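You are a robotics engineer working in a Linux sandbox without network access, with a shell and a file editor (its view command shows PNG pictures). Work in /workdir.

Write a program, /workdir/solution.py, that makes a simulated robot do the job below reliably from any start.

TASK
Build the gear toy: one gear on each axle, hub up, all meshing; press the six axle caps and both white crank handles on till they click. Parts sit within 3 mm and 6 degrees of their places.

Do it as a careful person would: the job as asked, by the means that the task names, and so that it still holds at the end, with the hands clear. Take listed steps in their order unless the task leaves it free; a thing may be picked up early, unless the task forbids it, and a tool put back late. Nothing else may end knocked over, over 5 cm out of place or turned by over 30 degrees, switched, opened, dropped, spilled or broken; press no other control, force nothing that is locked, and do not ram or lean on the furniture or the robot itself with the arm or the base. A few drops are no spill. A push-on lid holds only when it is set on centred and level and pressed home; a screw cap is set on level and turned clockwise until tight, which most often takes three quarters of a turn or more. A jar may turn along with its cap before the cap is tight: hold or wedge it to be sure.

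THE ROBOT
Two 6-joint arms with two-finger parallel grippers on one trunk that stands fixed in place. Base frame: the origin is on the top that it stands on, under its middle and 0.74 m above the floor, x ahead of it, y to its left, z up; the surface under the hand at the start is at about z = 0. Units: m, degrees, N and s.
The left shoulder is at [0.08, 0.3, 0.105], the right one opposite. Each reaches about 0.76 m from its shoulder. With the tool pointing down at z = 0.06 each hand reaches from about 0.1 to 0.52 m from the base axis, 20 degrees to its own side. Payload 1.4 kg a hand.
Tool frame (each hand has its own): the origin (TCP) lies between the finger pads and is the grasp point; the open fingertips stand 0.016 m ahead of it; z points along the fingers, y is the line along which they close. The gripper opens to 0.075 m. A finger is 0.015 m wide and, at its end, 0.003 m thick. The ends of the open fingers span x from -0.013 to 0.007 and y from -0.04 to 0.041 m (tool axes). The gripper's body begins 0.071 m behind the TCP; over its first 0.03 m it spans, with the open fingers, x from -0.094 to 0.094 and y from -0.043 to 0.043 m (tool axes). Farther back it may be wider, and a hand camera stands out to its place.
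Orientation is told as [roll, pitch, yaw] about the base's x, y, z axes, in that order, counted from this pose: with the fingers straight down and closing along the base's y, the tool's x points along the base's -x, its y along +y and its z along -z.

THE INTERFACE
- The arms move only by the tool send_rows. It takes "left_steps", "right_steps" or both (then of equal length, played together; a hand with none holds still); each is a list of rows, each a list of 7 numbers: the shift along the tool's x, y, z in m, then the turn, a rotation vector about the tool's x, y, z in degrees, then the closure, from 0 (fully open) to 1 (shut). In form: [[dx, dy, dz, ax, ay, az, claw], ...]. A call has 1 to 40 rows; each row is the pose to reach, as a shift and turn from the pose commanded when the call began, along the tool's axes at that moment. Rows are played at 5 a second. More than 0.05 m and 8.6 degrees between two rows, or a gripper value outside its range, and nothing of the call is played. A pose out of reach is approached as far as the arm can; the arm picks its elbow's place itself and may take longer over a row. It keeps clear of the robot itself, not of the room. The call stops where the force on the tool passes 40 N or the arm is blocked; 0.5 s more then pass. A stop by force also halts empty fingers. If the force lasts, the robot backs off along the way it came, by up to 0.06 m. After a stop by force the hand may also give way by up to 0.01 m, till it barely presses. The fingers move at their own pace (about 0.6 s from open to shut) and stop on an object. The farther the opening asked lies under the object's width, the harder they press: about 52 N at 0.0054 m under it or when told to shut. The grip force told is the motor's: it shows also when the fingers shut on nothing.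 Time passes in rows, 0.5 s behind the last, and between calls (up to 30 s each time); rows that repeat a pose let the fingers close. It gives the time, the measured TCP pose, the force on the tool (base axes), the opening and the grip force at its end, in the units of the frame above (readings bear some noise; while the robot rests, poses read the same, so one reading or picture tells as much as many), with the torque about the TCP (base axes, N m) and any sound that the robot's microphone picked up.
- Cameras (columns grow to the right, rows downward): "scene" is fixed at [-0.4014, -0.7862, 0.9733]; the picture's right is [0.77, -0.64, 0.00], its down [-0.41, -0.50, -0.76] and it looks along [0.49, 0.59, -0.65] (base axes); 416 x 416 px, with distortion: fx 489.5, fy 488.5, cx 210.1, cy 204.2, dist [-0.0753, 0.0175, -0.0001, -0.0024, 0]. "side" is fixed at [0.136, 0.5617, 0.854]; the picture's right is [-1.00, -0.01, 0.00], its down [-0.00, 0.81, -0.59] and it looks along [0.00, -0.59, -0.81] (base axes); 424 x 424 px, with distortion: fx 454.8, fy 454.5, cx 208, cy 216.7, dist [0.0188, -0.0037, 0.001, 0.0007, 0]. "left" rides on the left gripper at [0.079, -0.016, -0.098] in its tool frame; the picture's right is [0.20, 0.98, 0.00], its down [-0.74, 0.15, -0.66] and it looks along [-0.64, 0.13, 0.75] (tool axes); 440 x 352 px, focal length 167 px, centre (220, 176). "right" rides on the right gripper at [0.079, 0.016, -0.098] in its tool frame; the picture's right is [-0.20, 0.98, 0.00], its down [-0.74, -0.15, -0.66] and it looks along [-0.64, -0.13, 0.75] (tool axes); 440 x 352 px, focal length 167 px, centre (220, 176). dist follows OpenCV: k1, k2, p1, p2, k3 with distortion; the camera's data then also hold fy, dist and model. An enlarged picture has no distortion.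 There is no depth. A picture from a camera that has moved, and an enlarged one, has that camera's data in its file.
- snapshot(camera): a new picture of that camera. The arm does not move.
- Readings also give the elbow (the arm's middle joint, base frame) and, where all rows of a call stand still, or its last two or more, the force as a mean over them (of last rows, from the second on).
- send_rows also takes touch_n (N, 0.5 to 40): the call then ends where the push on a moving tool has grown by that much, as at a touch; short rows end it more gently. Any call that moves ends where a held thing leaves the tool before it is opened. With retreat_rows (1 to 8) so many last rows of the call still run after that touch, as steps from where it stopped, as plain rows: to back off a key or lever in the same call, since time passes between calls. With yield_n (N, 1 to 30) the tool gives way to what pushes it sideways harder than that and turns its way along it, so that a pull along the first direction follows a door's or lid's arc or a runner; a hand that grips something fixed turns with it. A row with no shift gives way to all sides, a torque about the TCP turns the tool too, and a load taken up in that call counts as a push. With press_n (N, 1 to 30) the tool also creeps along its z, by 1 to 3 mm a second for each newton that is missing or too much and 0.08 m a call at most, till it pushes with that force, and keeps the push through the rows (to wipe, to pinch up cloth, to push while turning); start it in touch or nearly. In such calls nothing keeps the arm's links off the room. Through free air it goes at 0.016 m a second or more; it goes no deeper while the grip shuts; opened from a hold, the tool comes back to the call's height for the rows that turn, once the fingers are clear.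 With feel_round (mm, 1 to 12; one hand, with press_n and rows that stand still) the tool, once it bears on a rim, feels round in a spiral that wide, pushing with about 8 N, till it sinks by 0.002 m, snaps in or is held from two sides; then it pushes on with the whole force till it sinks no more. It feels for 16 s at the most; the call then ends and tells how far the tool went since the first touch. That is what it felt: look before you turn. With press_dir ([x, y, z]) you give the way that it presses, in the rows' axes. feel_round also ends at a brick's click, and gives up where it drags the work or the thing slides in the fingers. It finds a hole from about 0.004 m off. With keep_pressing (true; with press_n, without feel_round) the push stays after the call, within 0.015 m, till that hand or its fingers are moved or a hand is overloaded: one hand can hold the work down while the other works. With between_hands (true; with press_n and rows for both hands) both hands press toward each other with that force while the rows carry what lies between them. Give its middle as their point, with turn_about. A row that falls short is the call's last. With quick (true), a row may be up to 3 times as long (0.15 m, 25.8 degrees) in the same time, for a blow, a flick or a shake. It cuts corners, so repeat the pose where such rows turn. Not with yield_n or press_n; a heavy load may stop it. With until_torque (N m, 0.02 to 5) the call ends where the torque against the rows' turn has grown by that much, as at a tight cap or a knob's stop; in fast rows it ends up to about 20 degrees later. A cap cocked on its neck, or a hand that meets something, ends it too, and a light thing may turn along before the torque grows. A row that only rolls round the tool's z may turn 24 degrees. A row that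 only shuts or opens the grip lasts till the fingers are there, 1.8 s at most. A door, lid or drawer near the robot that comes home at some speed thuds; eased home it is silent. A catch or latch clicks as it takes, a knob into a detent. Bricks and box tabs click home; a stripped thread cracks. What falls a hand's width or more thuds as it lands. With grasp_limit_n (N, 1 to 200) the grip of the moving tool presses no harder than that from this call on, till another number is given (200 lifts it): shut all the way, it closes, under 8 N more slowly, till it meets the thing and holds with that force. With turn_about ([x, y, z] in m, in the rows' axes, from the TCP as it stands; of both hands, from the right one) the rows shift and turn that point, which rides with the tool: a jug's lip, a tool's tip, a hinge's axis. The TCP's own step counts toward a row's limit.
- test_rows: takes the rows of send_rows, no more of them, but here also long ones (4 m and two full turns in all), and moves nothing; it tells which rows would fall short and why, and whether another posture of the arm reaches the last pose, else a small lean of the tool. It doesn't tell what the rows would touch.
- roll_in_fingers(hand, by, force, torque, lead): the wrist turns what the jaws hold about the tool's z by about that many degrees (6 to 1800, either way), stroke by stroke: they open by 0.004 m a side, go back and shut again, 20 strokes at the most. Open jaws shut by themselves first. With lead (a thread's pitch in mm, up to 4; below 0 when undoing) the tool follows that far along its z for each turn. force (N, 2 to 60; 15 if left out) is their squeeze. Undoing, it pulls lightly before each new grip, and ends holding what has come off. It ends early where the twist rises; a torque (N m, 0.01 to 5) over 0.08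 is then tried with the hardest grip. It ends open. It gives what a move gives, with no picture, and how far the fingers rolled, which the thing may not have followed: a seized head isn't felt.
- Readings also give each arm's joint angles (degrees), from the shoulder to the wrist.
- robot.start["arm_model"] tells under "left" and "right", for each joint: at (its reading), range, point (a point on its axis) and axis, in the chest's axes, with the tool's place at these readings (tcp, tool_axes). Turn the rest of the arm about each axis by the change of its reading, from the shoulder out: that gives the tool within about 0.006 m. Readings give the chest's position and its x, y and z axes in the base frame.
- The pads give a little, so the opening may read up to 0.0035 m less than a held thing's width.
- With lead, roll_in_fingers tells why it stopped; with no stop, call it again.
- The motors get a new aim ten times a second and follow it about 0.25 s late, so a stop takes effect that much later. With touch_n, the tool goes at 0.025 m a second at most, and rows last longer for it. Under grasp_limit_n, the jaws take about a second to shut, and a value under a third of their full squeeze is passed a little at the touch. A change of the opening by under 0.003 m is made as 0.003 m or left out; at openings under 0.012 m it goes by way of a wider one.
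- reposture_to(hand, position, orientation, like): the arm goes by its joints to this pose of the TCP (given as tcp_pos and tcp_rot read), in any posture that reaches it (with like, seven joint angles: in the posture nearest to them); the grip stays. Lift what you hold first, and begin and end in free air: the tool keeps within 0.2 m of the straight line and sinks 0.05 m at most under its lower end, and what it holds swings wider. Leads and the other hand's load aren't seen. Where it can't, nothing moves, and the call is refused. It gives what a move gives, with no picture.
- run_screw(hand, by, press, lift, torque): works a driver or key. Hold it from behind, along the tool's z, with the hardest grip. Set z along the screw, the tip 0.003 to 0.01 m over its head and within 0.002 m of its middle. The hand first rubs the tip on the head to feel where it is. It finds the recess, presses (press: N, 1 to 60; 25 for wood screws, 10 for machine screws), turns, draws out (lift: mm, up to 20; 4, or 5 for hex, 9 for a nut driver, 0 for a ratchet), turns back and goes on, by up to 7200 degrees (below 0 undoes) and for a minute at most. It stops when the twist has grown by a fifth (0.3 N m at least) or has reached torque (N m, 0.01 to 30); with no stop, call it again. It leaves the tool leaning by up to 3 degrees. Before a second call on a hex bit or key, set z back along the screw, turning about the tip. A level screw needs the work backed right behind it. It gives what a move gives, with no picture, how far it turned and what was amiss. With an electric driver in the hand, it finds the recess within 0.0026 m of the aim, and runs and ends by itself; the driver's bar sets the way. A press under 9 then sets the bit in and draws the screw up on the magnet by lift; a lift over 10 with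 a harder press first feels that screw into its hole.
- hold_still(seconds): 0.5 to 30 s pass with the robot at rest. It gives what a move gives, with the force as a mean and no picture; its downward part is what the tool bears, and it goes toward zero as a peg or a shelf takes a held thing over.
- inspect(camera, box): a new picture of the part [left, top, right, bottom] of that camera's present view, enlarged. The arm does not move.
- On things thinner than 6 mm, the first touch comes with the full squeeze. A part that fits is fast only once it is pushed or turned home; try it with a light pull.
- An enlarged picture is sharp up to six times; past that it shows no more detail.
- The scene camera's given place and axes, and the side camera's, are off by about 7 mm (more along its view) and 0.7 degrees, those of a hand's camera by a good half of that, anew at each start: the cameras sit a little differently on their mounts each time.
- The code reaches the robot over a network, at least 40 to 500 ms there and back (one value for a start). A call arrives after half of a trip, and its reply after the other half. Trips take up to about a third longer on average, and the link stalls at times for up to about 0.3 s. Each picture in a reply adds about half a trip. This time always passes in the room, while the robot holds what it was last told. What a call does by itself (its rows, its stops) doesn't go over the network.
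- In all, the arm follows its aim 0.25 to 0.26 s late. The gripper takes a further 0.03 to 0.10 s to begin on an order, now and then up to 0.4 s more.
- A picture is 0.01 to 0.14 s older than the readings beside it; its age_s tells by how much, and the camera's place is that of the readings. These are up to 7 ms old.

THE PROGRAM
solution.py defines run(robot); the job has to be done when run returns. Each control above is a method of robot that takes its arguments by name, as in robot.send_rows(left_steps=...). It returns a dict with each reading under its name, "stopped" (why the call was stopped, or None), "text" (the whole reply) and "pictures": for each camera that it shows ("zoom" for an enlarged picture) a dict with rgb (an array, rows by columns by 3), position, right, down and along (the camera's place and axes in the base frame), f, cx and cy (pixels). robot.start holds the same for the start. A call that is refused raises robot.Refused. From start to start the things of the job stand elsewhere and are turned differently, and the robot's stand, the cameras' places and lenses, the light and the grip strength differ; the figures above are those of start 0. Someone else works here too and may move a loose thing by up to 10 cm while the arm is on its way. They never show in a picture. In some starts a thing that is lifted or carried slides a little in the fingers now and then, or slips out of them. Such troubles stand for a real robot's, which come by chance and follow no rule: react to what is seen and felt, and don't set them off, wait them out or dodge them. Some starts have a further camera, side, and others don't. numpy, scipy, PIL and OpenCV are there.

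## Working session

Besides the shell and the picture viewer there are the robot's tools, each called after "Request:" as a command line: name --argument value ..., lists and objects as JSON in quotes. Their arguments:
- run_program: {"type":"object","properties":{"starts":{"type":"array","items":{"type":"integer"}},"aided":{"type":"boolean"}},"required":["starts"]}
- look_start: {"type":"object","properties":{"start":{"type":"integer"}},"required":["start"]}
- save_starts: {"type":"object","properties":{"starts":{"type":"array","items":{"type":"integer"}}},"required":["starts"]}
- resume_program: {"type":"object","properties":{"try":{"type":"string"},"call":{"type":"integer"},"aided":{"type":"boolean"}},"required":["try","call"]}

Start 0 reads:
time: 0.0
left_tcp_pos: [0.3962, 0.2949, 0.1132]
left_tcp_rot: [-0.4, 1.1, 0.1]
left_wrist_force: [0.0, -0.4, 0.3]
left_wrist_torque: [0.01, 0.02, 0.0]
left_finger_gap: 0.075
left_grasp_force: 0.0
left_joint angles: [0.6, 25.3, 0.0, 76.5, 79.3, 89.6, 0.7]
left_elbow: [0.1929, 0.299, 0.3439]
right_tcp_pos: [0.3972, -0.2957, 0.1191]
right_tcp_rot: [0.4, 1.8, -0.4]
right_wrist_force: [0.2, -0.2, 0.4]
right_wrist_torque: [0.01, -0.03, 0.01]
right_finger_gap: 0.075
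right_grasp_force: 0.1
right_joint angles: [0.4, 26.3, 0.0, 73.7, 81.7, 89.6, 0.8]
right_elbow: [0.1972, -0.299, 0.342]
chest position: [0.0001, -0.0001, 0.1049]
chest axes: [[1.0, 0.0, 0.0], [0.0, 1.0, 0.0], [0.0, 0.0, 1.0]]
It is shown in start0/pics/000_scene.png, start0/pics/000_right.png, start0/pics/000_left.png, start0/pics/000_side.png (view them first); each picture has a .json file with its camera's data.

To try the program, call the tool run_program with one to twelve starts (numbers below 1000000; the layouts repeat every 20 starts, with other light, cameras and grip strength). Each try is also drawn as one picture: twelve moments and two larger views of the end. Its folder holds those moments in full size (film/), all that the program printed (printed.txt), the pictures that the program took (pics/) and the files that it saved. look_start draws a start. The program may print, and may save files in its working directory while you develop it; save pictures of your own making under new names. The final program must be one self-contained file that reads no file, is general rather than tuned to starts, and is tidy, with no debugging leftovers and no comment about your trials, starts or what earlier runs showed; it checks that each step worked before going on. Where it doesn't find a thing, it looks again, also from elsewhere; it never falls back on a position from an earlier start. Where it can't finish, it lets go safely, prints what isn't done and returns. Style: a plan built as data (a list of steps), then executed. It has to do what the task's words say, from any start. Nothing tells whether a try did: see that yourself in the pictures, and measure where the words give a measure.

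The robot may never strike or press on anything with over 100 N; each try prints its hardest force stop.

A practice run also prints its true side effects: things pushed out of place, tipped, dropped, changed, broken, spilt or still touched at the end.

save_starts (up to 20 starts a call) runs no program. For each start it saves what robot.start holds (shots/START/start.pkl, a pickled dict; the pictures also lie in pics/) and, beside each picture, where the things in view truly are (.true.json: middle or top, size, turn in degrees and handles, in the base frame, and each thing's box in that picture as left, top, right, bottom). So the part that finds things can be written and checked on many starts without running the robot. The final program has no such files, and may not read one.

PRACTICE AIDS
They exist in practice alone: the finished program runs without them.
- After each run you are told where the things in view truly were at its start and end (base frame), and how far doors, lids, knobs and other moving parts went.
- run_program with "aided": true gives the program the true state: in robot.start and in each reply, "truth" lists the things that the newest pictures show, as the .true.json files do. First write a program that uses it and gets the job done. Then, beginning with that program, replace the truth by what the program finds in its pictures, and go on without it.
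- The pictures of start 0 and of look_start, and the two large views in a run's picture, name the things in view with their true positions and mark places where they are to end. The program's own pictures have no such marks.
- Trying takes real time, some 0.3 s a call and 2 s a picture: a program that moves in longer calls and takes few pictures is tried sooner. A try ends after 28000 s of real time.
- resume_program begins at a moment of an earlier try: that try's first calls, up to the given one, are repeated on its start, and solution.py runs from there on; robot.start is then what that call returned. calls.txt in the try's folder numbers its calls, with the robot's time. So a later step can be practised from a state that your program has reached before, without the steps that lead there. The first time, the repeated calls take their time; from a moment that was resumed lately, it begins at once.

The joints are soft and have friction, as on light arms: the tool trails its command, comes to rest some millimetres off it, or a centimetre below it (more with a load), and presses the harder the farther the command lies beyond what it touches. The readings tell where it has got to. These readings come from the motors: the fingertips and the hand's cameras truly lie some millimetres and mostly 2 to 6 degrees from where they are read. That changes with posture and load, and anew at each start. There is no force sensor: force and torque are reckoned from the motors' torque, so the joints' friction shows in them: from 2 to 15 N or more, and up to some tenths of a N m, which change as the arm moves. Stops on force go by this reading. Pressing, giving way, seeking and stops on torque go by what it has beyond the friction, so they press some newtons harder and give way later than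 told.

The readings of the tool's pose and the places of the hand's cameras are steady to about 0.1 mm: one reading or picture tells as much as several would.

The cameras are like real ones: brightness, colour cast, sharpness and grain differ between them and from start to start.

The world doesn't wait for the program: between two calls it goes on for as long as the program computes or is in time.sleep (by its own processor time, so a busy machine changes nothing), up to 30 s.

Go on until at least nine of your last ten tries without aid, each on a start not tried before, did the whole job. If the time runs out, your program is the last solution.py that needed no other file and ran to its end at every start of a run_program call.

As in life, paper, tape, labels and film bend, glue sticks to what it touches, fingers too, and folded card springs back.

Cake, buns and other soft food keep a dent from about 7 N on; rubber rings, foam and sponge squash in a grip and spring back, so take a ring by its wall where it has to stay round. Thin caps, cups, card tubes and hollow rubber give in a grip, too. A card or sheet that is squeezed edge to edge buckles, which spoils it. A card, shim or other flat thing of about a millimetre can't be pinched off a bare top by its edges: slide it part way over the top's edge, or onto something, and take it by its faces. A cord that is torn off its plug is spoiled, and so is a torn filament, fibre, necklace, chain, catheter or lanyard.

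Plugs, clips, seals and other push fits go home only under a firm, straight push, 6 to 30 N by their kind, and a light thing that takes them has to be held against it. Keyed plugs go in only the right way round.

```bash
cd /workdir; ls -laR . | head -60; nproc; free -g; python3 --version; python3 -c "import numpy, scipy, cv2, PIL; print(numpy.__version__, scipy.__version__, cv2.__version__, PIL.__version__)"
```

```text
.:
total 16
drwxr-xr-x  4 agent agent 4096 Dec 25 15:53 .
drwxr-xr-x 22 root  root  4096 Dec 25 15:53 ..
drwxr-xr-x  2 agent agent 4096 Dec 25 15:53 pics
drwxr-xr-x  3 agent agent 4096 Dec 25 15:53 start0

./pics:
total 8
drwxr-xr-x 2 agent agent 4096 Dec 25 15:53 .
drwxr-xr-x 4 agent agent 4096 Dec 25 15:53 ..

./start0:
total 12
drwxr-xr-x 3 agent agent 4096 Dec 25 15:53 .
drwxr-xr-x 4 agent agent 4096 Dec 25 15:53 ..
drwxr-xr-x 2 agent agent 4096 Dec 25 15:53 pics

./start0/pics:
total 976
drwxr-xr-x 2 agent agent   4096 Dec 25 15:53 .
drwxr-xr-x 3 agent agent   4096 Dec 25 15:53 ..
-rw-r--r-- 1 agent agent    199 Jan  1  1970 000_left.json
-rw-r--r-- 1 agent agent 209688 Jan  1  1970 000_left.png
-rw-r--r-- 1 agent agent    198 Jan  1  1970 000_right.json
-rw-r--r-- 1 agent agent 189861 Jan  1  1970 000_right.png
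-rw-r--r-- 1 agent agent    279 Jan  1  1970 000_scene.json
-rw-r--r-- 1 agent agent 265565 Jan  1  1970 000_scene.png
-rw-r--r-- 1 agent agent    271 Jan  1  1970 000_side.json
-rw-r--r-- 1 agent agent 301533 Jan  1  1970 000_side.png
2
               total        used        free      shared  buff/cache   available
Mem:               3           0           3           0           0           3
Swap:              0           0           0
Python 3.13.15
2.3.5 1.16.1 4.12.0 12.3.0
```

View /workdir/start0/pics/000_scene.png

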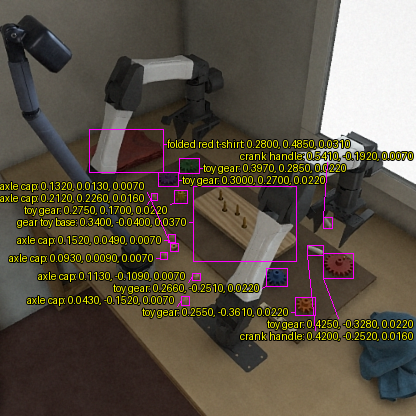

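View /workdir/start0/pics/000_right.png

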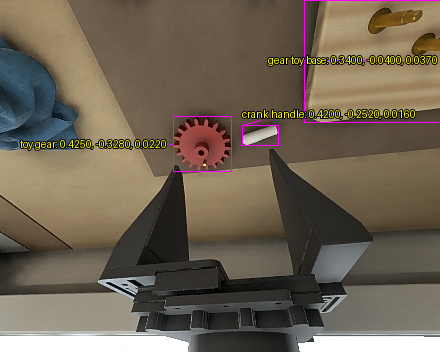

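View /workdir/start0/pics/000_left.png

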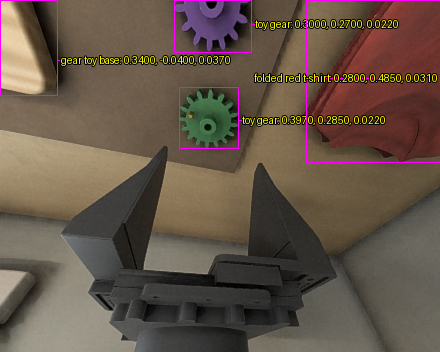

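View /workdir/start0/pics/000_side.png

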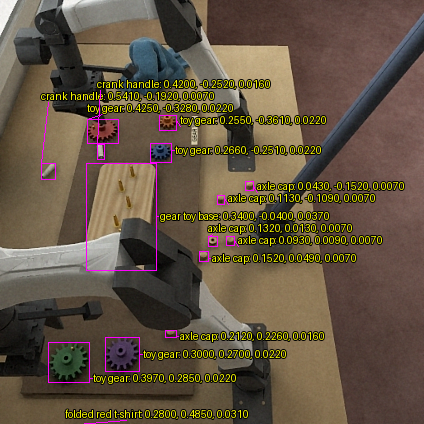

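Request:
save_starts --starts '[0,1,2,3,4,5,6,7,8,9,10,11,12,13,14,15,16,17,18,19]'

```text
shots/0: start.pkl, pics/000_scene.true.json, pics/000_right.true.json, pics/000_left.true.json, pics/000_side.true.json
shots/1: start.pkl, pics/000_scene.true.json, pics/000_right.true.json, pics/000_left.true.json, pics/000_side.true.json
shots/2: start.pkl, pics/000_scene.true.json, pics/000_right.true.json, pics/000_left.true.json, pics/000_side.true.json
shots/3: start.pkl, pics/000_scene.true.json, pics/000_right.true.json, pics/000_left.true.json, pics/000_side.true.json
shots/4: start.pkl, pics/000_scene.true.json, pics/000_right.true.json, pics/000_left.true.json, pics/000_side.true.json
shots/5: start.pkl, pics/000_scene.true.json, pics/000_right.true.json, pics/000_left.true.json, pics/000_side.true.json
shots/6: start.pkl, pics/000_scene.true.json, pics/000_right.true.json, pics/000_left.true.json, pics/000_side.true.json
shots/7: start.pkl, pics/000_scene.true.json, pics/000_right.true.json, pics/000_left.true.json, pics/000_side.true.json
shots/8: start.pkl, pics/000_scene.true.json, pics/000_right.true.json, pics/000_left.true.json, pics/000_side.true.json
shots/9: start.pkl, pics/000_scene.true.json, pics/000_right.true.json, pics/000_left.true.json, pics/000_side.true.json
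shots/10: start.pkl, pics/000_scene.true.json, pics/000_right.true.json, pics/000_left.true.json, pics/000_side.true.json
shots/11: start.pkl, pics/000_scene.true.json, pics/000_right.true.json, pics/000_left.true.json, pics/000_side.true.json
shots/12: start.pkl, pics/000_scene.true.json, pics/000_right.true.json, pics/000_left.true.json, pics/000_side.true.json
shots/13: start.pkl, pics/000_scene.true.json, pics/000_right.true.json, pics/000_left.true.json, pics/000_side.true.json
shots/14: start.pkl, pics/000_scene.true.json, pics/000_right.true.json, pics/000_left.true.json, pics/000_side.true.json
shots/15: start.pkl, pics/000_scene.true.json, pics/000_right.true.json, pics/000_left.true.json, pics/000_side.true.json
shots/16: start.pkl, pics/000_scene.true.json, pics/000_right.true.json, pics/000_left.true.json, pics/000_side.true.json
shots/17: start.pkl, pics/000_scene.true.json, pics/000_right.true.json, pics/000_left.true.json, pics/000_side.true.json
shots/18: start.pkl, pics/000_scene.true.json, pics/000_right.true.json, pics/000_left.true.json, pics/000_side.true.json
shots/19: start.pkl, pics/000_scene.true.json, pics/000_right.true.json, pics/000_left.true.json, pics/000_side.true.json
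```

```bash
cd /workdir; cat start0/pics/*.json; ls -R shots | head -40
```

```text
{"position": [0.3199, 0.2793, 0.2123], "right": [-0.2054, 0.9787, -0.0013], "down": [0.7509, 0.1585, 0.6411], "along": [0.6276, 0.1307, -0.7675], "f": 166.9, "cx": 220.0, "cy": 176.0, "age_s": 0.051}{"position": [0.3227, -0.279, 0.2203], "right": [0.209, 0.9779, 0.0022], "down": [0.7575, -0.1633, 0.6321], "along": [0.6185, -0.1304, -0.7749], "f": 166.9, "cx": 220.0, "cy": 176.0, "age_s": 0.041}{"position": [-0.4014, -0.7862, 0.9733], "right": [0.7704, -0.6375, 0.0], "down": [-0.4132, -0.4994, -0.7615], "along": [0.4854, 0.5867, -0.6482], "f": 489.5, "cx": 210.1, "cy": 204.2, "fy": 488.5, "dist": [-0.0753, 0.0175, -0.0001, -0.0024, 0], "model": "radial", "age_s": 0.05}{"position": [0.136, 0.5617, 0.854], "right": [-1.0, -0.0053, 0.0], "down": [-0.0043, 0.8101, -0.5863], "along": [0.0031, -0.5863, -0.8101], "f": 454.8, "cx": 208.0, "cy": 216.7, "fy": 454.5, "dist": [0.0188, -0.0037, 0.001, 0.0007, 0], "model": "radial", "age_s": 0.023}shots:
0
1
10
11
12
13
14
15
16
17
18
19
2
3
4
5
6
7
8
9

shots/0:
pics
start.pkl

shots/0/pics:
000_left.json
000_left.png
000_left.true.json
000_right.json
000_right.png
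000_right.true.json
000_scene.json
000_scene.png
000_scene.true.json
000_side.json
000_side.png
000_side.true.json
```

```bash
cd /workdir; for c in scene side right left; do echo $c; cat shots/0/pics/000_$c.true.json; echo; done; python3 -c "
import pickle
d=pickle.load(open('shots/0/start.pkl','rb'))
for k,v in d.items():
    if k=='pictures':
        for c,p in v.items(): print(c,{kk:(vv.shape if hasattr(vv,'shape') and vv.ndim>1 else vv) for kk,vv in p.items()})
    else: print(k,v)
"
```

```text
scene
{"time_s": 0.0, "things": [{"name": "gear toy base", "centre": [0.34, -0.04, 0.037], "size": [0.324, 0.136, 0.057], "yaw": -90.0, "tilt": 0, "foot_top_z": [0.009, 0.066], "box": [193, 186, 296, 261]}, {"name": "toy gear", "centre": [0.425, -0.328, 0.022], "size": [0.078, 0.078, 0.026], "yaw": 0.0, "tilt": 0, "foot_top_z": [0.009, 0.035], "box": [323, 253, 353, 278]}, {"name": "toy gear", "centre": [0.275, 0.17, 0.022], "size": [0.038, 0.038, 0.026], "yaw": -40.0, "tilt": 0, "foot_top_z": [0.009, 0.035], "box": [174, 190, 187, 203]}, {"name": "toy gear", "centre": [0.266, -0.251, 0.022], "size": [0.054, 0.054, 0.026], "yaw": -24.0, "tilt": 0, "foot_top_z": [0.009, 0.035], "box": [266, 268, 287, 286]}, {"name": "toy gear", "centre": [0.397, 0.285, 0.022], "size": [0.07, 0.07, 0.026], "yaw": -106.0, "tilt": 0, "foot_top_z": [0.009, 0.035], "box": [179, 158, 199, 173]}, {"name": "toy gear", "centre": [0.255, -0.361, 0.022], "size": [0.046, 0.045, 0.026], "yaw": 138.0, "tilt": 0, "foot_top_z": [0.009, 0.035], "box": [295, 297, 315, 315]}, {"name": "toy gear", "centre": [0.3, 0.27, 0.022], "size": [0.062, 0.061, 0.026], "yaw": 160.0, "tilt": 0, "foot_top_z": [0.009, 0.035], "box": [158, 172, 178, 186]}, {"name": "axle cap", "centre": [0.212, 0.226, 0.016], "size": [0.019,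 0.019, 0.014], "yaw": 139.0, "tilt": 0, "foot_top_z": [0.009, 0.024], "box": [151, 193, 157, 200]}, {"name": "axle cap", "centre": [0.152, 0.049, 0.007], "size": [0.019, 0.019, 0.014], "yaw": -131.0, "tilt": 0, "foot_top_z": [0.0, 0.015], "box": [168, 234, 175, 242]}, {"name": "axle cap", "centre": [0.093, 0.009, 0.007], "size": [0.019, 0.019, 0.014], "yaw": 107.0, "tilt": 0, "foot_top_z": [0.0, 0.015], "box": [160, 252, 167, 259]}, {"name": "axle cap", "centre": [0.113, -0.109, 0.007], "size": [0.019, 0.019, 0.014], "yaw": 41.0, "tilt": 0, "foot_top_z": [0.0, 0.015], "box": [192, 273, 200, 280]}, {"name": "axle cap", "centre": [0.043, -0.152, 0.007], "size": [0.019, 0.019, 0.014], "yaw": 62.0, "tilt": 0, "foot_top_z": [0.0, 0.015], "box": [181, 296, 189, 305]}, {"name": "axle cap", "centre": [0.132, 0.013, 0.007], "size": [0.019, 0.019, 0.014], "yaw": 53.0, "tilt": 180, "foot_top_z": [0.0, 0.015], "box": [170, 243, 178, 251]}, {"name": "crank handle", "centre": [0.541, -0.192, 0.007], "size": [0.014, 0.014, 0.044], "yaw": 155.0, "tilt": 88, "foot_top_z": [-0.003, 0.017], "box": [323, 217, 332, 228]}, {"name": "crank handle", "centre": [0.42, -0.252, 0.016], "size": [0.014, 0.014, 0.044], "yaw": 103.0, "tilt": 88, "foot_top_z": [0.008, 0.023], "box": [307, 245, 323, 255]}, {"name": "folded red t-shirt", "centre": [0.28, 0.485, 0.031], "size": [0.189, 0.229, 0.021], "yaw": -89.0, "tilt": 0, "foot_top_z": [0.021, 0.042], "box": [89, 129, 163, 172]}]}
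side
{"time_s": 0.0, "things": [{"name": "gear toy base", "centre": [0.34, -0.04, 0.037], "size": [0.324, 0.136, 0.057], "yaw": -90.0, "tilt": 0, "foot_top_z": [0.009, 0.066], "box": [86, 163, 156, 270]}, {"name": "toy gear", "centre": [0.425, -0.328, 0.022], "size": [0.078, 0.078, 0.026], "yaw": 0.0, "tilt": 0, "foot_top_z": [0.009, 0.035], "box": [87, 119, 118, 143]}, {"name": "toy gear", "centre": [0.275, 0.17, 0.022], "size": [0.038, 0.038, 0.026], "yaw": -40.0, "tilt": 0, "foot_top_z": [0.009, 0.035]}, {"name": "toy gear", "centre": [0.266, -0.251, 0.022], "size": [0.054, 0.054, 0.026], "yaw": -24.0, "tilt": 0, "foot_top_z": [0.009, 0.035], "box": [150, 143, 171, 162]}, {"name": "toy gear", "centre": [0.397, 0.285, 0.022], "size": [0.07, 0.07, 0.026], "yaw": -106.0, "tilt": 0, "foot_top_z": [0.009, 0.035], "box": [48, 342, 89, 382]}, {"name": "toy gear", "centre": [0.255, -0.361, 0.022], "size": [0.046, 0.045, 0.026], "yaw": 138.0, "tilt": 0, "foot_top_z": [0.009, 0.035], "box": [159, 115, 176, 130]}, {"name": "toy gear", "centre": [0.3, 0.27, 0.022], "size": [0.062, 0.061, 0.026], "yaw": 160.0, "tilt": 0, "foot_top_z": [0.009, 0.035], "box": [105, 337, 139, 371]}, {"name": "axle cap", "centre": [0.212, 0.226, 0.016], "size": [0.019, 0.019, 0.014], "yaw": 139.0, "tilt": 0, "foot_top_z": [0.009, 0.024], "box": [165, 330, 176, 337]}, {"name": "axle cap", "centre": [0.152, 0.049, 0.007], "size": [0.019, 0.019, 0.014], "yaw": -131.0, "tilt": 0, "foot_top_z": [0.0, 0.015], "box": [199, 251, 208, 261]}, {"name": "axle cap", "centre": [0.093, 0.009, 0.007], "size": [0.019, 0.019, 0.014], "yaw": 107.0, "tilt": 0, "foot_top_z": [0.0, 0.015], "box": [226, 236, 234, 245]}, {"name": "axle cap", "centre": [0.113, -0.109, 0.007], "size": [0.019, 0.019, 0.014], "yaw": 41.0, "tilt":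 0, "foot_top_z": [0.0, 0.015], "box": [217, 195, 224, 204]}, {"name": "axle cap", "centre": [0.043, -0.152, 0.007], "size": [0.019, 0.019, 0.014], "yaw": 62.0, "tilt": 0, "foot_top_z": [0.0, 0.015], "box": [245, 181, 253, 190]}, {"name": "axle cap", "centre": [0.132, 0.013, 0.007], "size": [0.019, 0.019, 0.014], "yaw": 53.0, "tilt": 180, "foot_top_z": [0.0, 0.015], "box": [208, 236, 217, 246]}, {"name": "crank handle", "centre": [0.541, -0.192, 0.007], "size": [0.014, 0.014, 0.044], "yaw": 155.0, "tilt": 88, "foot_top_z": [-0.003, 0.017], "box": [41, 163, 55, 179]}, {"name": "crank handle", "centre": [0.42, -0.252, 0.016], "size": [0.014, 0.014, 0.044], "yaw": 103.0, "tilt": 88, "foot_top_z": [0.008, 0.023], "box": [97, 144, 104, 159]}, {"name": "folded red t-shirt", "centre": [0.28, 0.485, 0.031], "size": [0.189, 0.229, 0.021], "yaw": -89.0, "tilt": 0, "foot_top_z": [0.021, 0.042], "box": [65, 425, 187, 435]}]}
right
{"time_s": 0.0, "things": [{"name": "gear toy base", "centre": [0.34, -0.04, 0.037], "size": [0.324, 0.136, 0.057], "yaw": -90.0, "tilt": 0, "foot_top_z": [0.009, 0.066], "box": [304, 0, 440, 122]}, {"name": "toy gear", "centre": [0.425, -0.328, 0.022], "size": [0.078, 0.078, 0.026], "yaw": 0.0, "tilt": 0, "foot_top_z": [0.009, 0.035], "box": [173, 116, 231, 171]}, {"name": "toy gear", "centre": [0.275, 0.17, 0.022], "size": [0.038, 0.038, 0.026], "yaw": -40.0, "tilt": 0, "foot_top_z": [0.009, 0.035]}, {"name": "toy gear", "centre": [0.266, -0.251, 0.022], "size": [0.054, 0.054, 0.026], "yaw": -24.0, "tilt": 0, "foot_top_z": [0.009, 0.035]}, {"name": "toy gear", "centre": [0.397, 0.285, 0.022], "size": [0.07, 0.07, 0.026], "yaw": -106.0, "tilt": 0, "foot_top_z": [0.009, 0.035]}, {"name": "toy gear", "centre": [0.255, -0.361, 0.022], "size": [0.046, 0.045,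 0.026], "yaw": 138.0, "tilt": 0, "foot_top_z": [0.009, 0.035]}, {"name": "toy gear", "centre": [0.3, 0.27, 0.022], "size": [0.062, 0.061, 0.026], "yaw": 160.0, "tilt": 0, "foot_top_z": [0.009, 0.035]}, {"name": "axle cap", "centre": [0.212, 0.226, 0.016], "size": [0.019, 0.019, 0.014], "yaw": 139.0, "tilt": 0, "foot_top_z": [0.009, 0.024]}, {"name": "axle cap", "centre": [0.152, 0.049, 0.007], "size": [0.019, 0.019, 0.014], "yaw": -131.0, "tilt": 0, "foot_top_z": [0.0, 0.015]}, {"name": "axle cap", "centre": [0.093, 0.009, 0.007], "size": [0.019, 0.019, 0.014], "yaw": 107.0, "tilt": 0, "foot_top_z": [0.0, 0.015]}, {"name": "axle cap", "centre": [0.113, -0.109, 0.007], "size": [0.019, 0.019, 0.014], "yaw": 41.0, "tilt": 0, "foot_top_z": [0.0, 0.015]}, {"name": "axle cap", "centre": [0.043, -0.152, 0.007], "size": [0.019, 0.019, 0.014], "yaw": 62.0, "tilt": 0, "foot_top_z": [0.0, 0.015]}, {"name": "axle cap", "centre": [0.132, 0.013, 0.007], "size": [0.019, 0.019, 0.014], "yaw": 53.0, "tilt": 180, "foot_top_z": [0.0, 0.015]}, {"name": "crank handle", "centre": [0.541, -0.192, 0.007], "size": [0.014, 0.014, 0.044], "yaw": 155.0, "tilt": 88, "foot_top_z": [-0.003, 0.017]}, {"name": "crank handle", "centre": [0.42, -0.252, 0.016], "size": [0.014, 0.014, 0.044], "yaw": 103.0, "tilt": 88, "foot_top_z": [0.008, 0.023], "box": [242, 125, 278, 145]}, {"name": "folded red t-shirt", "centre": [0.28, 0.485, 0.031], "size": [0.189, 0.229, 0.021], "yaw": -89.0, "tilt": 0, "foot_top_z": [0.021, 0.042]}]}
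left
{"time_s": 0.0, "things": [{"name": "gear toy base", "centre": [0.34, -0.04, 0.037], "size": [0.324, 0.136, 0.057], "yaw": -90.0, "tilt": 0, "foot_top_z": [0.009, 0.066], "box": [0, 0, 57, 95]}, {"name": "toy gear", "centre": [0.425, -0.328, 0.022], "size": [0.078, 0.078, 0.026], "yaw": 0.0, "tilt": 0, "foot_top_z": [0.009, 0.035]}, {"name": "toy gear", "centre": [0.275, 0.17, 0.022], "size": [0.038, 0.038, 0.026], "yaw": -40.0, "tilt": 0, "foot_top_z": [0.009, 0.035]}, {"name": "toy gear", "centre": [0.266, -0.251, 0.022], "size": [0.054, 0.054, 0.026], "yaw": -24.0, "tilt": 0, "foot_top_z": [0.009, 0.035]}, {"name": "toy gear", "centre": [0.397, 0.285, 0.022], "size": [0.07, 0.07, 0.026], "yaw": -106.0, "tilt": 0, "foot_top_z": [0.009, 0.035], "box": [179, 87, 238, 148]}, {"name": "toy gear", "centre": [0.255, -0.361, 0.022], "size": [0.046, 0.045, 0.026], "yaw": 138.0, "tilt": 0, "foot_top_z": [0.009, 0.035]}, {"name": "toy gear", "centre": [0.3, 0.27, 0.022], "size": [0.062, 0.061, 0.026], "yaw": 160.0, "tilt": 0, "foot_top_z": [0.009, 0.035], "box": [174, 0, 251, 52]}, {"name": "axle cap", "centre": [0.212, 0.226, 0.016], "size": [0.019, 0.019, 0.014], "yaw": 139.0, "tilt": 0, "foot_top_z": [0.009, 0.024]}, {"name": "axle cap", "centre": [0.152, 0.049, 0.007], "size": [0.019, 0.019, 0.014], "yaw": -131.0, "tilt": 0, "foot_top_z": [0.0, 0.015]}, {"name": "axle cap", "centre": [0.093, 0.009, 0.007], "size": [0.019, 0.019, 0.014], "yaw": 107.0, "tilt": 0, "foot_top_z": [0.0, 0.015]}, {"name": "axle cap", "centre": [0.113, -0.109, 0.007], "size": [0.019, 0.019, 0.014], "yaw": 41.0, "tilt": 0, "foot_top_z": [0.0, 0.015]}, {"name": "axle cap", "centre": [0.043, -0.152, 0.007], "size": [0.019, 0.019, 0.014], "yaw": 62.0, "tilt": 0, "foot_top_z": [0.0, 0.015]}, {"name":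 "axle cap", "centre": [0.132, 0.013, 0.007], "size": [0.019, 0.019, 0.014], "yaw": 53.0, "tilt": 180, "foot_top_z": [0.0, 0.015]}, {"name": "crank handle", "centre": [0.541, -0.192, 0.007], "size": [0.014, 0.014, 0.044], "yaw": 155.0, "tilt": 88, "foot_top_z": [-0.003, 0.017]}, {"name": "crank handle", "centre": [0.42, -0.252, 0.016], "size": [0.014, 0.014, 0.044], "yaw": 103.0, "tilt": 88, "foot_top_z": [0.008, 0.023]}, {"name": "folded red t-shirt", "centre": [0.28, 0.485, 0.031], "size": [0.189, 0.229, 0.021], "yaw": -89.0, "tilt": 0, "foot_top_z": [0.021, 0.042], "box": [306, 0, 440, 162]}]}
stopped None
text time: 0.0
left_tcp_pos: [0.3962, 0.2949, 0.1132]
left_tcp_rot: [-0.4, 1.1, 0.1]
left_wrist_force: [0.0, -0.4, 0.3]
left_wrist_torque: [0.01, 0.02, 0.0]
left_finger_gap: 0.075
left_grasp_force: 0.0
left_joint angles: [0.6, 25.3, 0.0, 76.5, 79.3, 89.6, 0.7]
left_elbow: [0.1929, 0.299, 0.3439]
right_tcp_pos: [0.3972, -0.2957, 0.1191]
right_tcp_rot: [0.4, 1.8, -0.4]
right_wrist_force: [0.2, -0.2, 0.4]
right_wrist_torque: [0.01, -0.03, 0.01]
right_finger_gap: 0.075
right_grasp_force: 0.1
right_joint angles: [0.4, 26.3, 0.0, 73.7, 81.7, 89.6, 0.8]
right_elbow: [0.1972, -0.299, 0.342]
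chest position: [0.0001, -0.0001, 0.1049]
chest axes: [[1.0, 0.0, 0.0], [0.0, 1.0, 0.0], [0.0, 0.0, 1.0]]
time 0.0
left_tcp_pos [0.3962, 0.2949, 0.1132]
left_tcp_rot [-0.4, 1.1, 0.1]
left_wrist_force [0.0, -0.4, 0.3]
left_wrist_torque [0.01, 0.02, 0.0]
left_finger_gap 0.075
left_grasp_force 0.0
left_joint angles [0.6, 25.3, 0.0, 76.5, 79.3, 89.6, 0.7]
left_elbow [0.1929, 0.299, 0.3439]
right_tcp_pos [0.3972, -0.2957, 0.1191]
right_tcp_rot [0.4, 1.8, -0.4]
right_wrist_force [0.2, -0.2, 0.4]
right_wrist_torque [0.01, -0.03, 0.01]
right_finger_gap 0.075
right_grasp_force 0.1
right_joint angles [0.4, 26.3, 0.0, 73.7, 81.7, 89.6, 0.8]
right_elbow [0.1972, -0.299, 0.342]
chest position [0.0001, -0.0001, 0.1049]
chest axes [[1.0, 0.0, 0.0], [0.0, 1.0, 0.0], [0.0, 0.0, 1.0]]
scene {'position': array([-0.4014, -0.7862,  0.9733]), 'right': array([ 0.7704, -0.6375,  0.    ]), 'down': array([-0.4132, -0.4994, -0.7615]), 'along': array([ 0.4854,  0.5867, -0.6482]), 'f': 489.5, 'cx': 210.1, 'cy': 204.2, 'fy': 488.5, 'dist': array([-0.0753,  0.0175, -0.0001, -0.0024,  0.    ]), 'model': 'radial', 'age_s': 0.05, 'rgb': (416, 416, 3)}
right {'position': array([ 0.3227, -0.279 ,  0.2203]), 'right': array([0.209 , 0.9779, 0.0022]), 'down': array([ 0.7575, -0.1633,  0.6321]), 'along': array([ 0.6185, -0.1304, -0.7749]), 'f': 166.9, 'cx': 220.0, 'cy': 176.0, 'age_s': 0.041, 'rgb': (352, 440, 3)}
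left {'position': array([0.3199, 0.2793, 0.2123]), 'right': array([-0.2054,  0.9787, -0.0013]), 'down': array([0.7509, 0.1585, 0.6411]), 'along': array([ 0.6276,  0.1307, -0.7675]), 'f': 166.9, 'cx': 220.0, 'cy': 176.0, 'age_s': 0.051, 'rgb': (352, 440, 3)}
side {'position': array([0.136 , 0.5617, 0.854 ]), 'right': array([-1.    , -0.0053,  0.    ]), 'down': array([-0.0043,  0.8101, -0.5863]), 'along': array([ 0.0031, -0.5863, -0.8101]), 'f': 454.8, 'cx': 208.0, 'cy': 216.7, 'fy': 454.5, 'dist': array([ 0.0188, -0.0037,  0.001 ,  0.0007,  0.    ]), 'model': 'radial', 'age_s': 0.023, 'rgb': (424, 424, 3)}
arm_model {'left': {'at': [0.57, 25.31, 0.0, 76.47, 79.33, 89.59, 0.68], 'range': [[-148.0, 173.0], [-88.0, 118.0], [0.0, 0.0], [2.0, 175.0], [-88.0, 88.0], [2.0, 178.0], [-118.0, 118.0]], 'point': [[0.06, 0.3, -0.0409], [0.08, 0.2998, 0.0], [0.08, 0.2998, 0.0], [0.1929, 0.2987, 0.2387], [0.4449, 0.2961, 0.2474], [0.483, 0.2958, 0.1727], [0.4428, 0.2959, 0.1381]], 'axis': [[0.0, 0.0, -1.0], [0.01, 1.0, 0.0], [0.0, 0.0, 0.0], [0.01, 1.0, 0.0], [0.01, 1.0, 0.0], [0.9998, -0.01, -0.0194], [0.0194, 0.007, 0.9998]], 'slides': [False, False, False, False, False, False, False], 'tcp': [0.3963, 0.2949, 0.008], 'tool_axes': [[-0.9998, -0.002, 0.0194], [-0.0021, 1.0, -0.007], [-0.0194, -0.007, -0.9998]]}, 'right': {'at': [0.44, 26.32, 0.0, 73.72, 81.71, 89.57, 0.82], 'range': [[-148.0, 173.0], [-88.0, 118.0], [0.0, 0.0], [2.0, 175.0], [-88.0, 88.0], [2.0, 178.0], [-118.0, 118.0]], 'point': [[0.06, -0.3, -0.0409], [0.08, -0.2998, 0.0], [0.08, -0.2998, 0.0], [0.1971, -0.2989, 0.2367], [0.4488, -0.297, 0.253], [0.486, -0.2968, 0.1779], [0.4454, -0.2968, 0.1438]], 'axis': [[0.0, 0.0, 1.0], [-0.0076, 1.0, 0.0], [0.0, 0.0, 0.0], [-0.0076, 1.0, 0.0], [-0.0076, 1.0, 0.0], [-0.9995, -0.0076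, 0.0305], [-0.0306, 0.0073, -0.9995]], 'slides': [False, False, False, False, False, False, False], 'tcp': [0.3974, -0.2956, 0.0142], 'tool_axes': [[-0.9995, 0.0067, 0.0306], [0.0069, 1.0, 0.0071], [-0.0306, 0.0073, -0.9995]]}}
```

```bash
cd /workdir; python3 -c "
import json,pickle
for s in range(20):
    d=pickle.load(open(f'shots/{s}/start.pkl','rb'))
    t=json.load(open(f'shots/{s}/pics/000_scene.true.json'))
    print('START',s,list(d['pictures'].keys()), d['left_tcp_pos'], d['right_tcp_pos'], d['chest position'], d['pictures']['scene']['position'], d['pictures']['scene']['f'],d['pictures']['scene']['rgb'].shape, d['pictures']['left']['f'], d['pictures']['left']['rgb'].shape)
    for th in t['things']:
        print('   ',th['name'],th['centre'],th['size'],th['yaw'],th['tilt'],th['foot_top_z'], [ (k,v) for k,v in th.items() if k not in ('name','centre','size','yaw','tilt','foot_top_z','box')])
" | cut -c1-170 | head -190
```

```text
START 0 ['scene', 'right', 'left', 'side'] [0.3962, 0.2949, 0.1132] [0.3972, -0.2957, 0.1191] [0.0001, -0.0001, 0.1049] [-0.4014 -0.7862  0.9733] 489.5 (416, 416, 3) 166.
    gear toy base [0.34, -0.04, 0.037] [0.324, 0.136, 0.057] -90.0 0 [0.009, 0.066] []
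    toy gear [0.425, -0.328, 0.022] [0.078, 0.078, 0.026] 0.0 0 [0.009, 0.035] []
    toy gear [0.275, 0.17, 0.022] [0.038, 0.038, 0.026] -40.0 0 [0.009, 0.035] []
    toy gear [0.266, -0.251, 0.022] [0.054, 0.054, 0.026] -24.0 0 [0.009, 0.035] []
    toy gear [0.397, 0.285, 0.022] [0.07, 0.07, 0.026] -106.0 0 [0.009, 0.035] []
    toy gear [0.255, -0.361, 0.022] [0.046, 0.045, 0.026] 138.0 0 [0.009, 0.035] []
    toy gear [0.3, 0.27, 0.022] [0.062, 0.061, 0.026] 160.0 0 [0.009, 0.035] []
    axle cap [0.212, 0.226, 0.016] [0.019, 0.019, 0.014] 139.0 0 [0.009, 0.024] []
    axle cap [0.152, 0.049, 0.007] [0.019, 0.019, 0.014] -131.0 0 [0.0, 0.015] []
    axle cap [0.093, 0.009, 0.007] [0.019, 0.019, 0.014] 107.0 0 [0.0, 0.015] []
    axle cap [0.113, -0.109, 0.007] [0.019, 0.019, 0.014] 41.0 0 [0.0, 0.015] []
    axle cap [0.043, -0.152, 0.007] [0.019, 0.019, 0.014] 62.0 0 [0.0, 0.015] []
    axle cap [0.132, 0.013, 0.007] [0.019, 0.019, 0.014] 53.0 180 [0.0, 0.015] []
    crank handle [0.541, -0.192, 0.007] [0.014, 0.014, 0.044] 155.0 88 [-0.003, 0.017] []
    crank handle [0.42, -0.252, 0.016] [0.014, 0.014, 0.044] 103.0 88 [0.008, 0.023] []
    folded red t-shirt [0.28, 0.485, 0.031] [0.189, 0.229, 0.021] -89.0 0 [0.021, 0.042] []
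START 1 ['scene', 'right', 'left', 'side'] [0.3945, 0.2949, 0.1184] [0.3948, -0.2951, 0.1226] [-0.0, 0.0003, 0.1049] [-0.2516 -0.9669  0.7793] 509.1 (416, 416, 3) 166.9 (
    gear toy base [0.34, 0.06, 0.037] [0.324, 0.136, 0.057] -90.0 0 [0.009, 0.066] []
    toy gear [0.441, -0.235, 0.022] [0.078, 0.078, 0.026] 127.0 0 [0.009, 0.035] []
    toy gear [0.314, 0.266, 0.022] [0.038, 0.038, 0.026] 39.0 0 [0.009, 0.035] []
    toy gear [0.275, -0.16, 0.022] [0.054, 0.054, 0.026] 10.0 0 [0.009, 0.035] []
    toy gear [0.389, 0.414, 0.022] [0.07, 0.07, 0.026] -179.0 0 [0.009, 0.035] []
    toy gear [0.338, -0.34, 0.018] [0.046, 0.045, 0.026] -152.0 13 [-0.002, 0.037] []
    toy gear [0.27, 0.365, 0.022] [0.062, 0.061, 0.026] -126.0 0 [0.009, 0.035] []
    axle cap [0.199, 0.261, 0.016] [0.019, 0.019, 0.014] 77.0 0 [0.009, 0.024] []
    axle cap [0.125, 0.219, 0.007] [0.019, 0.019, 0.014] 30.0 0 [0.0, 0.015] []
    axle cap [0.125, 0.015, 0.007] [0.019, 0.019, 0.014] 161.0 0 [0.0, 0.015] []
    axle cap [0.232, -0.026, 0.016] [0.019, 0.019, 0.014] 88.0 0 [0.009, 0.024] []
    axle cap [0.183, -0.07, 0.016] [0.019, 0.019, 0.014] 43.0 0 [0.009, 0.024] []
    axle cap [0.195, -0.027, 0.016] [0.019, 0.019, 0.014] -141.0 0 [0.009, 0.024] []
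    crank handle [0.464, 0.065, 0.016] [0.014, 0.014, 0.044] 20.0 89 [0.006, 0.025] []
    crank handle [0.543, 0.0, 0.007] [0.014, 0.014, 0.044] -3.0 88 [-0.003, 0.017] []Traceback (most recent call last):
  File "<string>", line 8, in <module>
    print('   ',th['name'],th['centre'],th['size'],th['yaw'],th['tilt'],th['foot_top_z'], [ (k,v) for k,v in th.items() if k not in ('name','centre','size','yaw','tilt','foot_top_z','box')])
                                        ~~^^^^^^^^
KeyError: 'size'
```

```bash
cd /workdir; mkdir -p view; python3 -c "
from PIL import Image
for cam in ['scene','side']:
  for k in range(0,20,4):
    W=Image.new('RGB',(1664,1664))
    for i in range(4):
        im=Image.open(f'shots/{k+i}/pics/000_{cam}.png').convert('RGB').resize((832,832),Image.LANCZOS)
        W.paste(im,((i%2)*832,(i//2)*832))
    W.save(f'view/{cam}_{k}.png')
"
```

```text
(no output)
```

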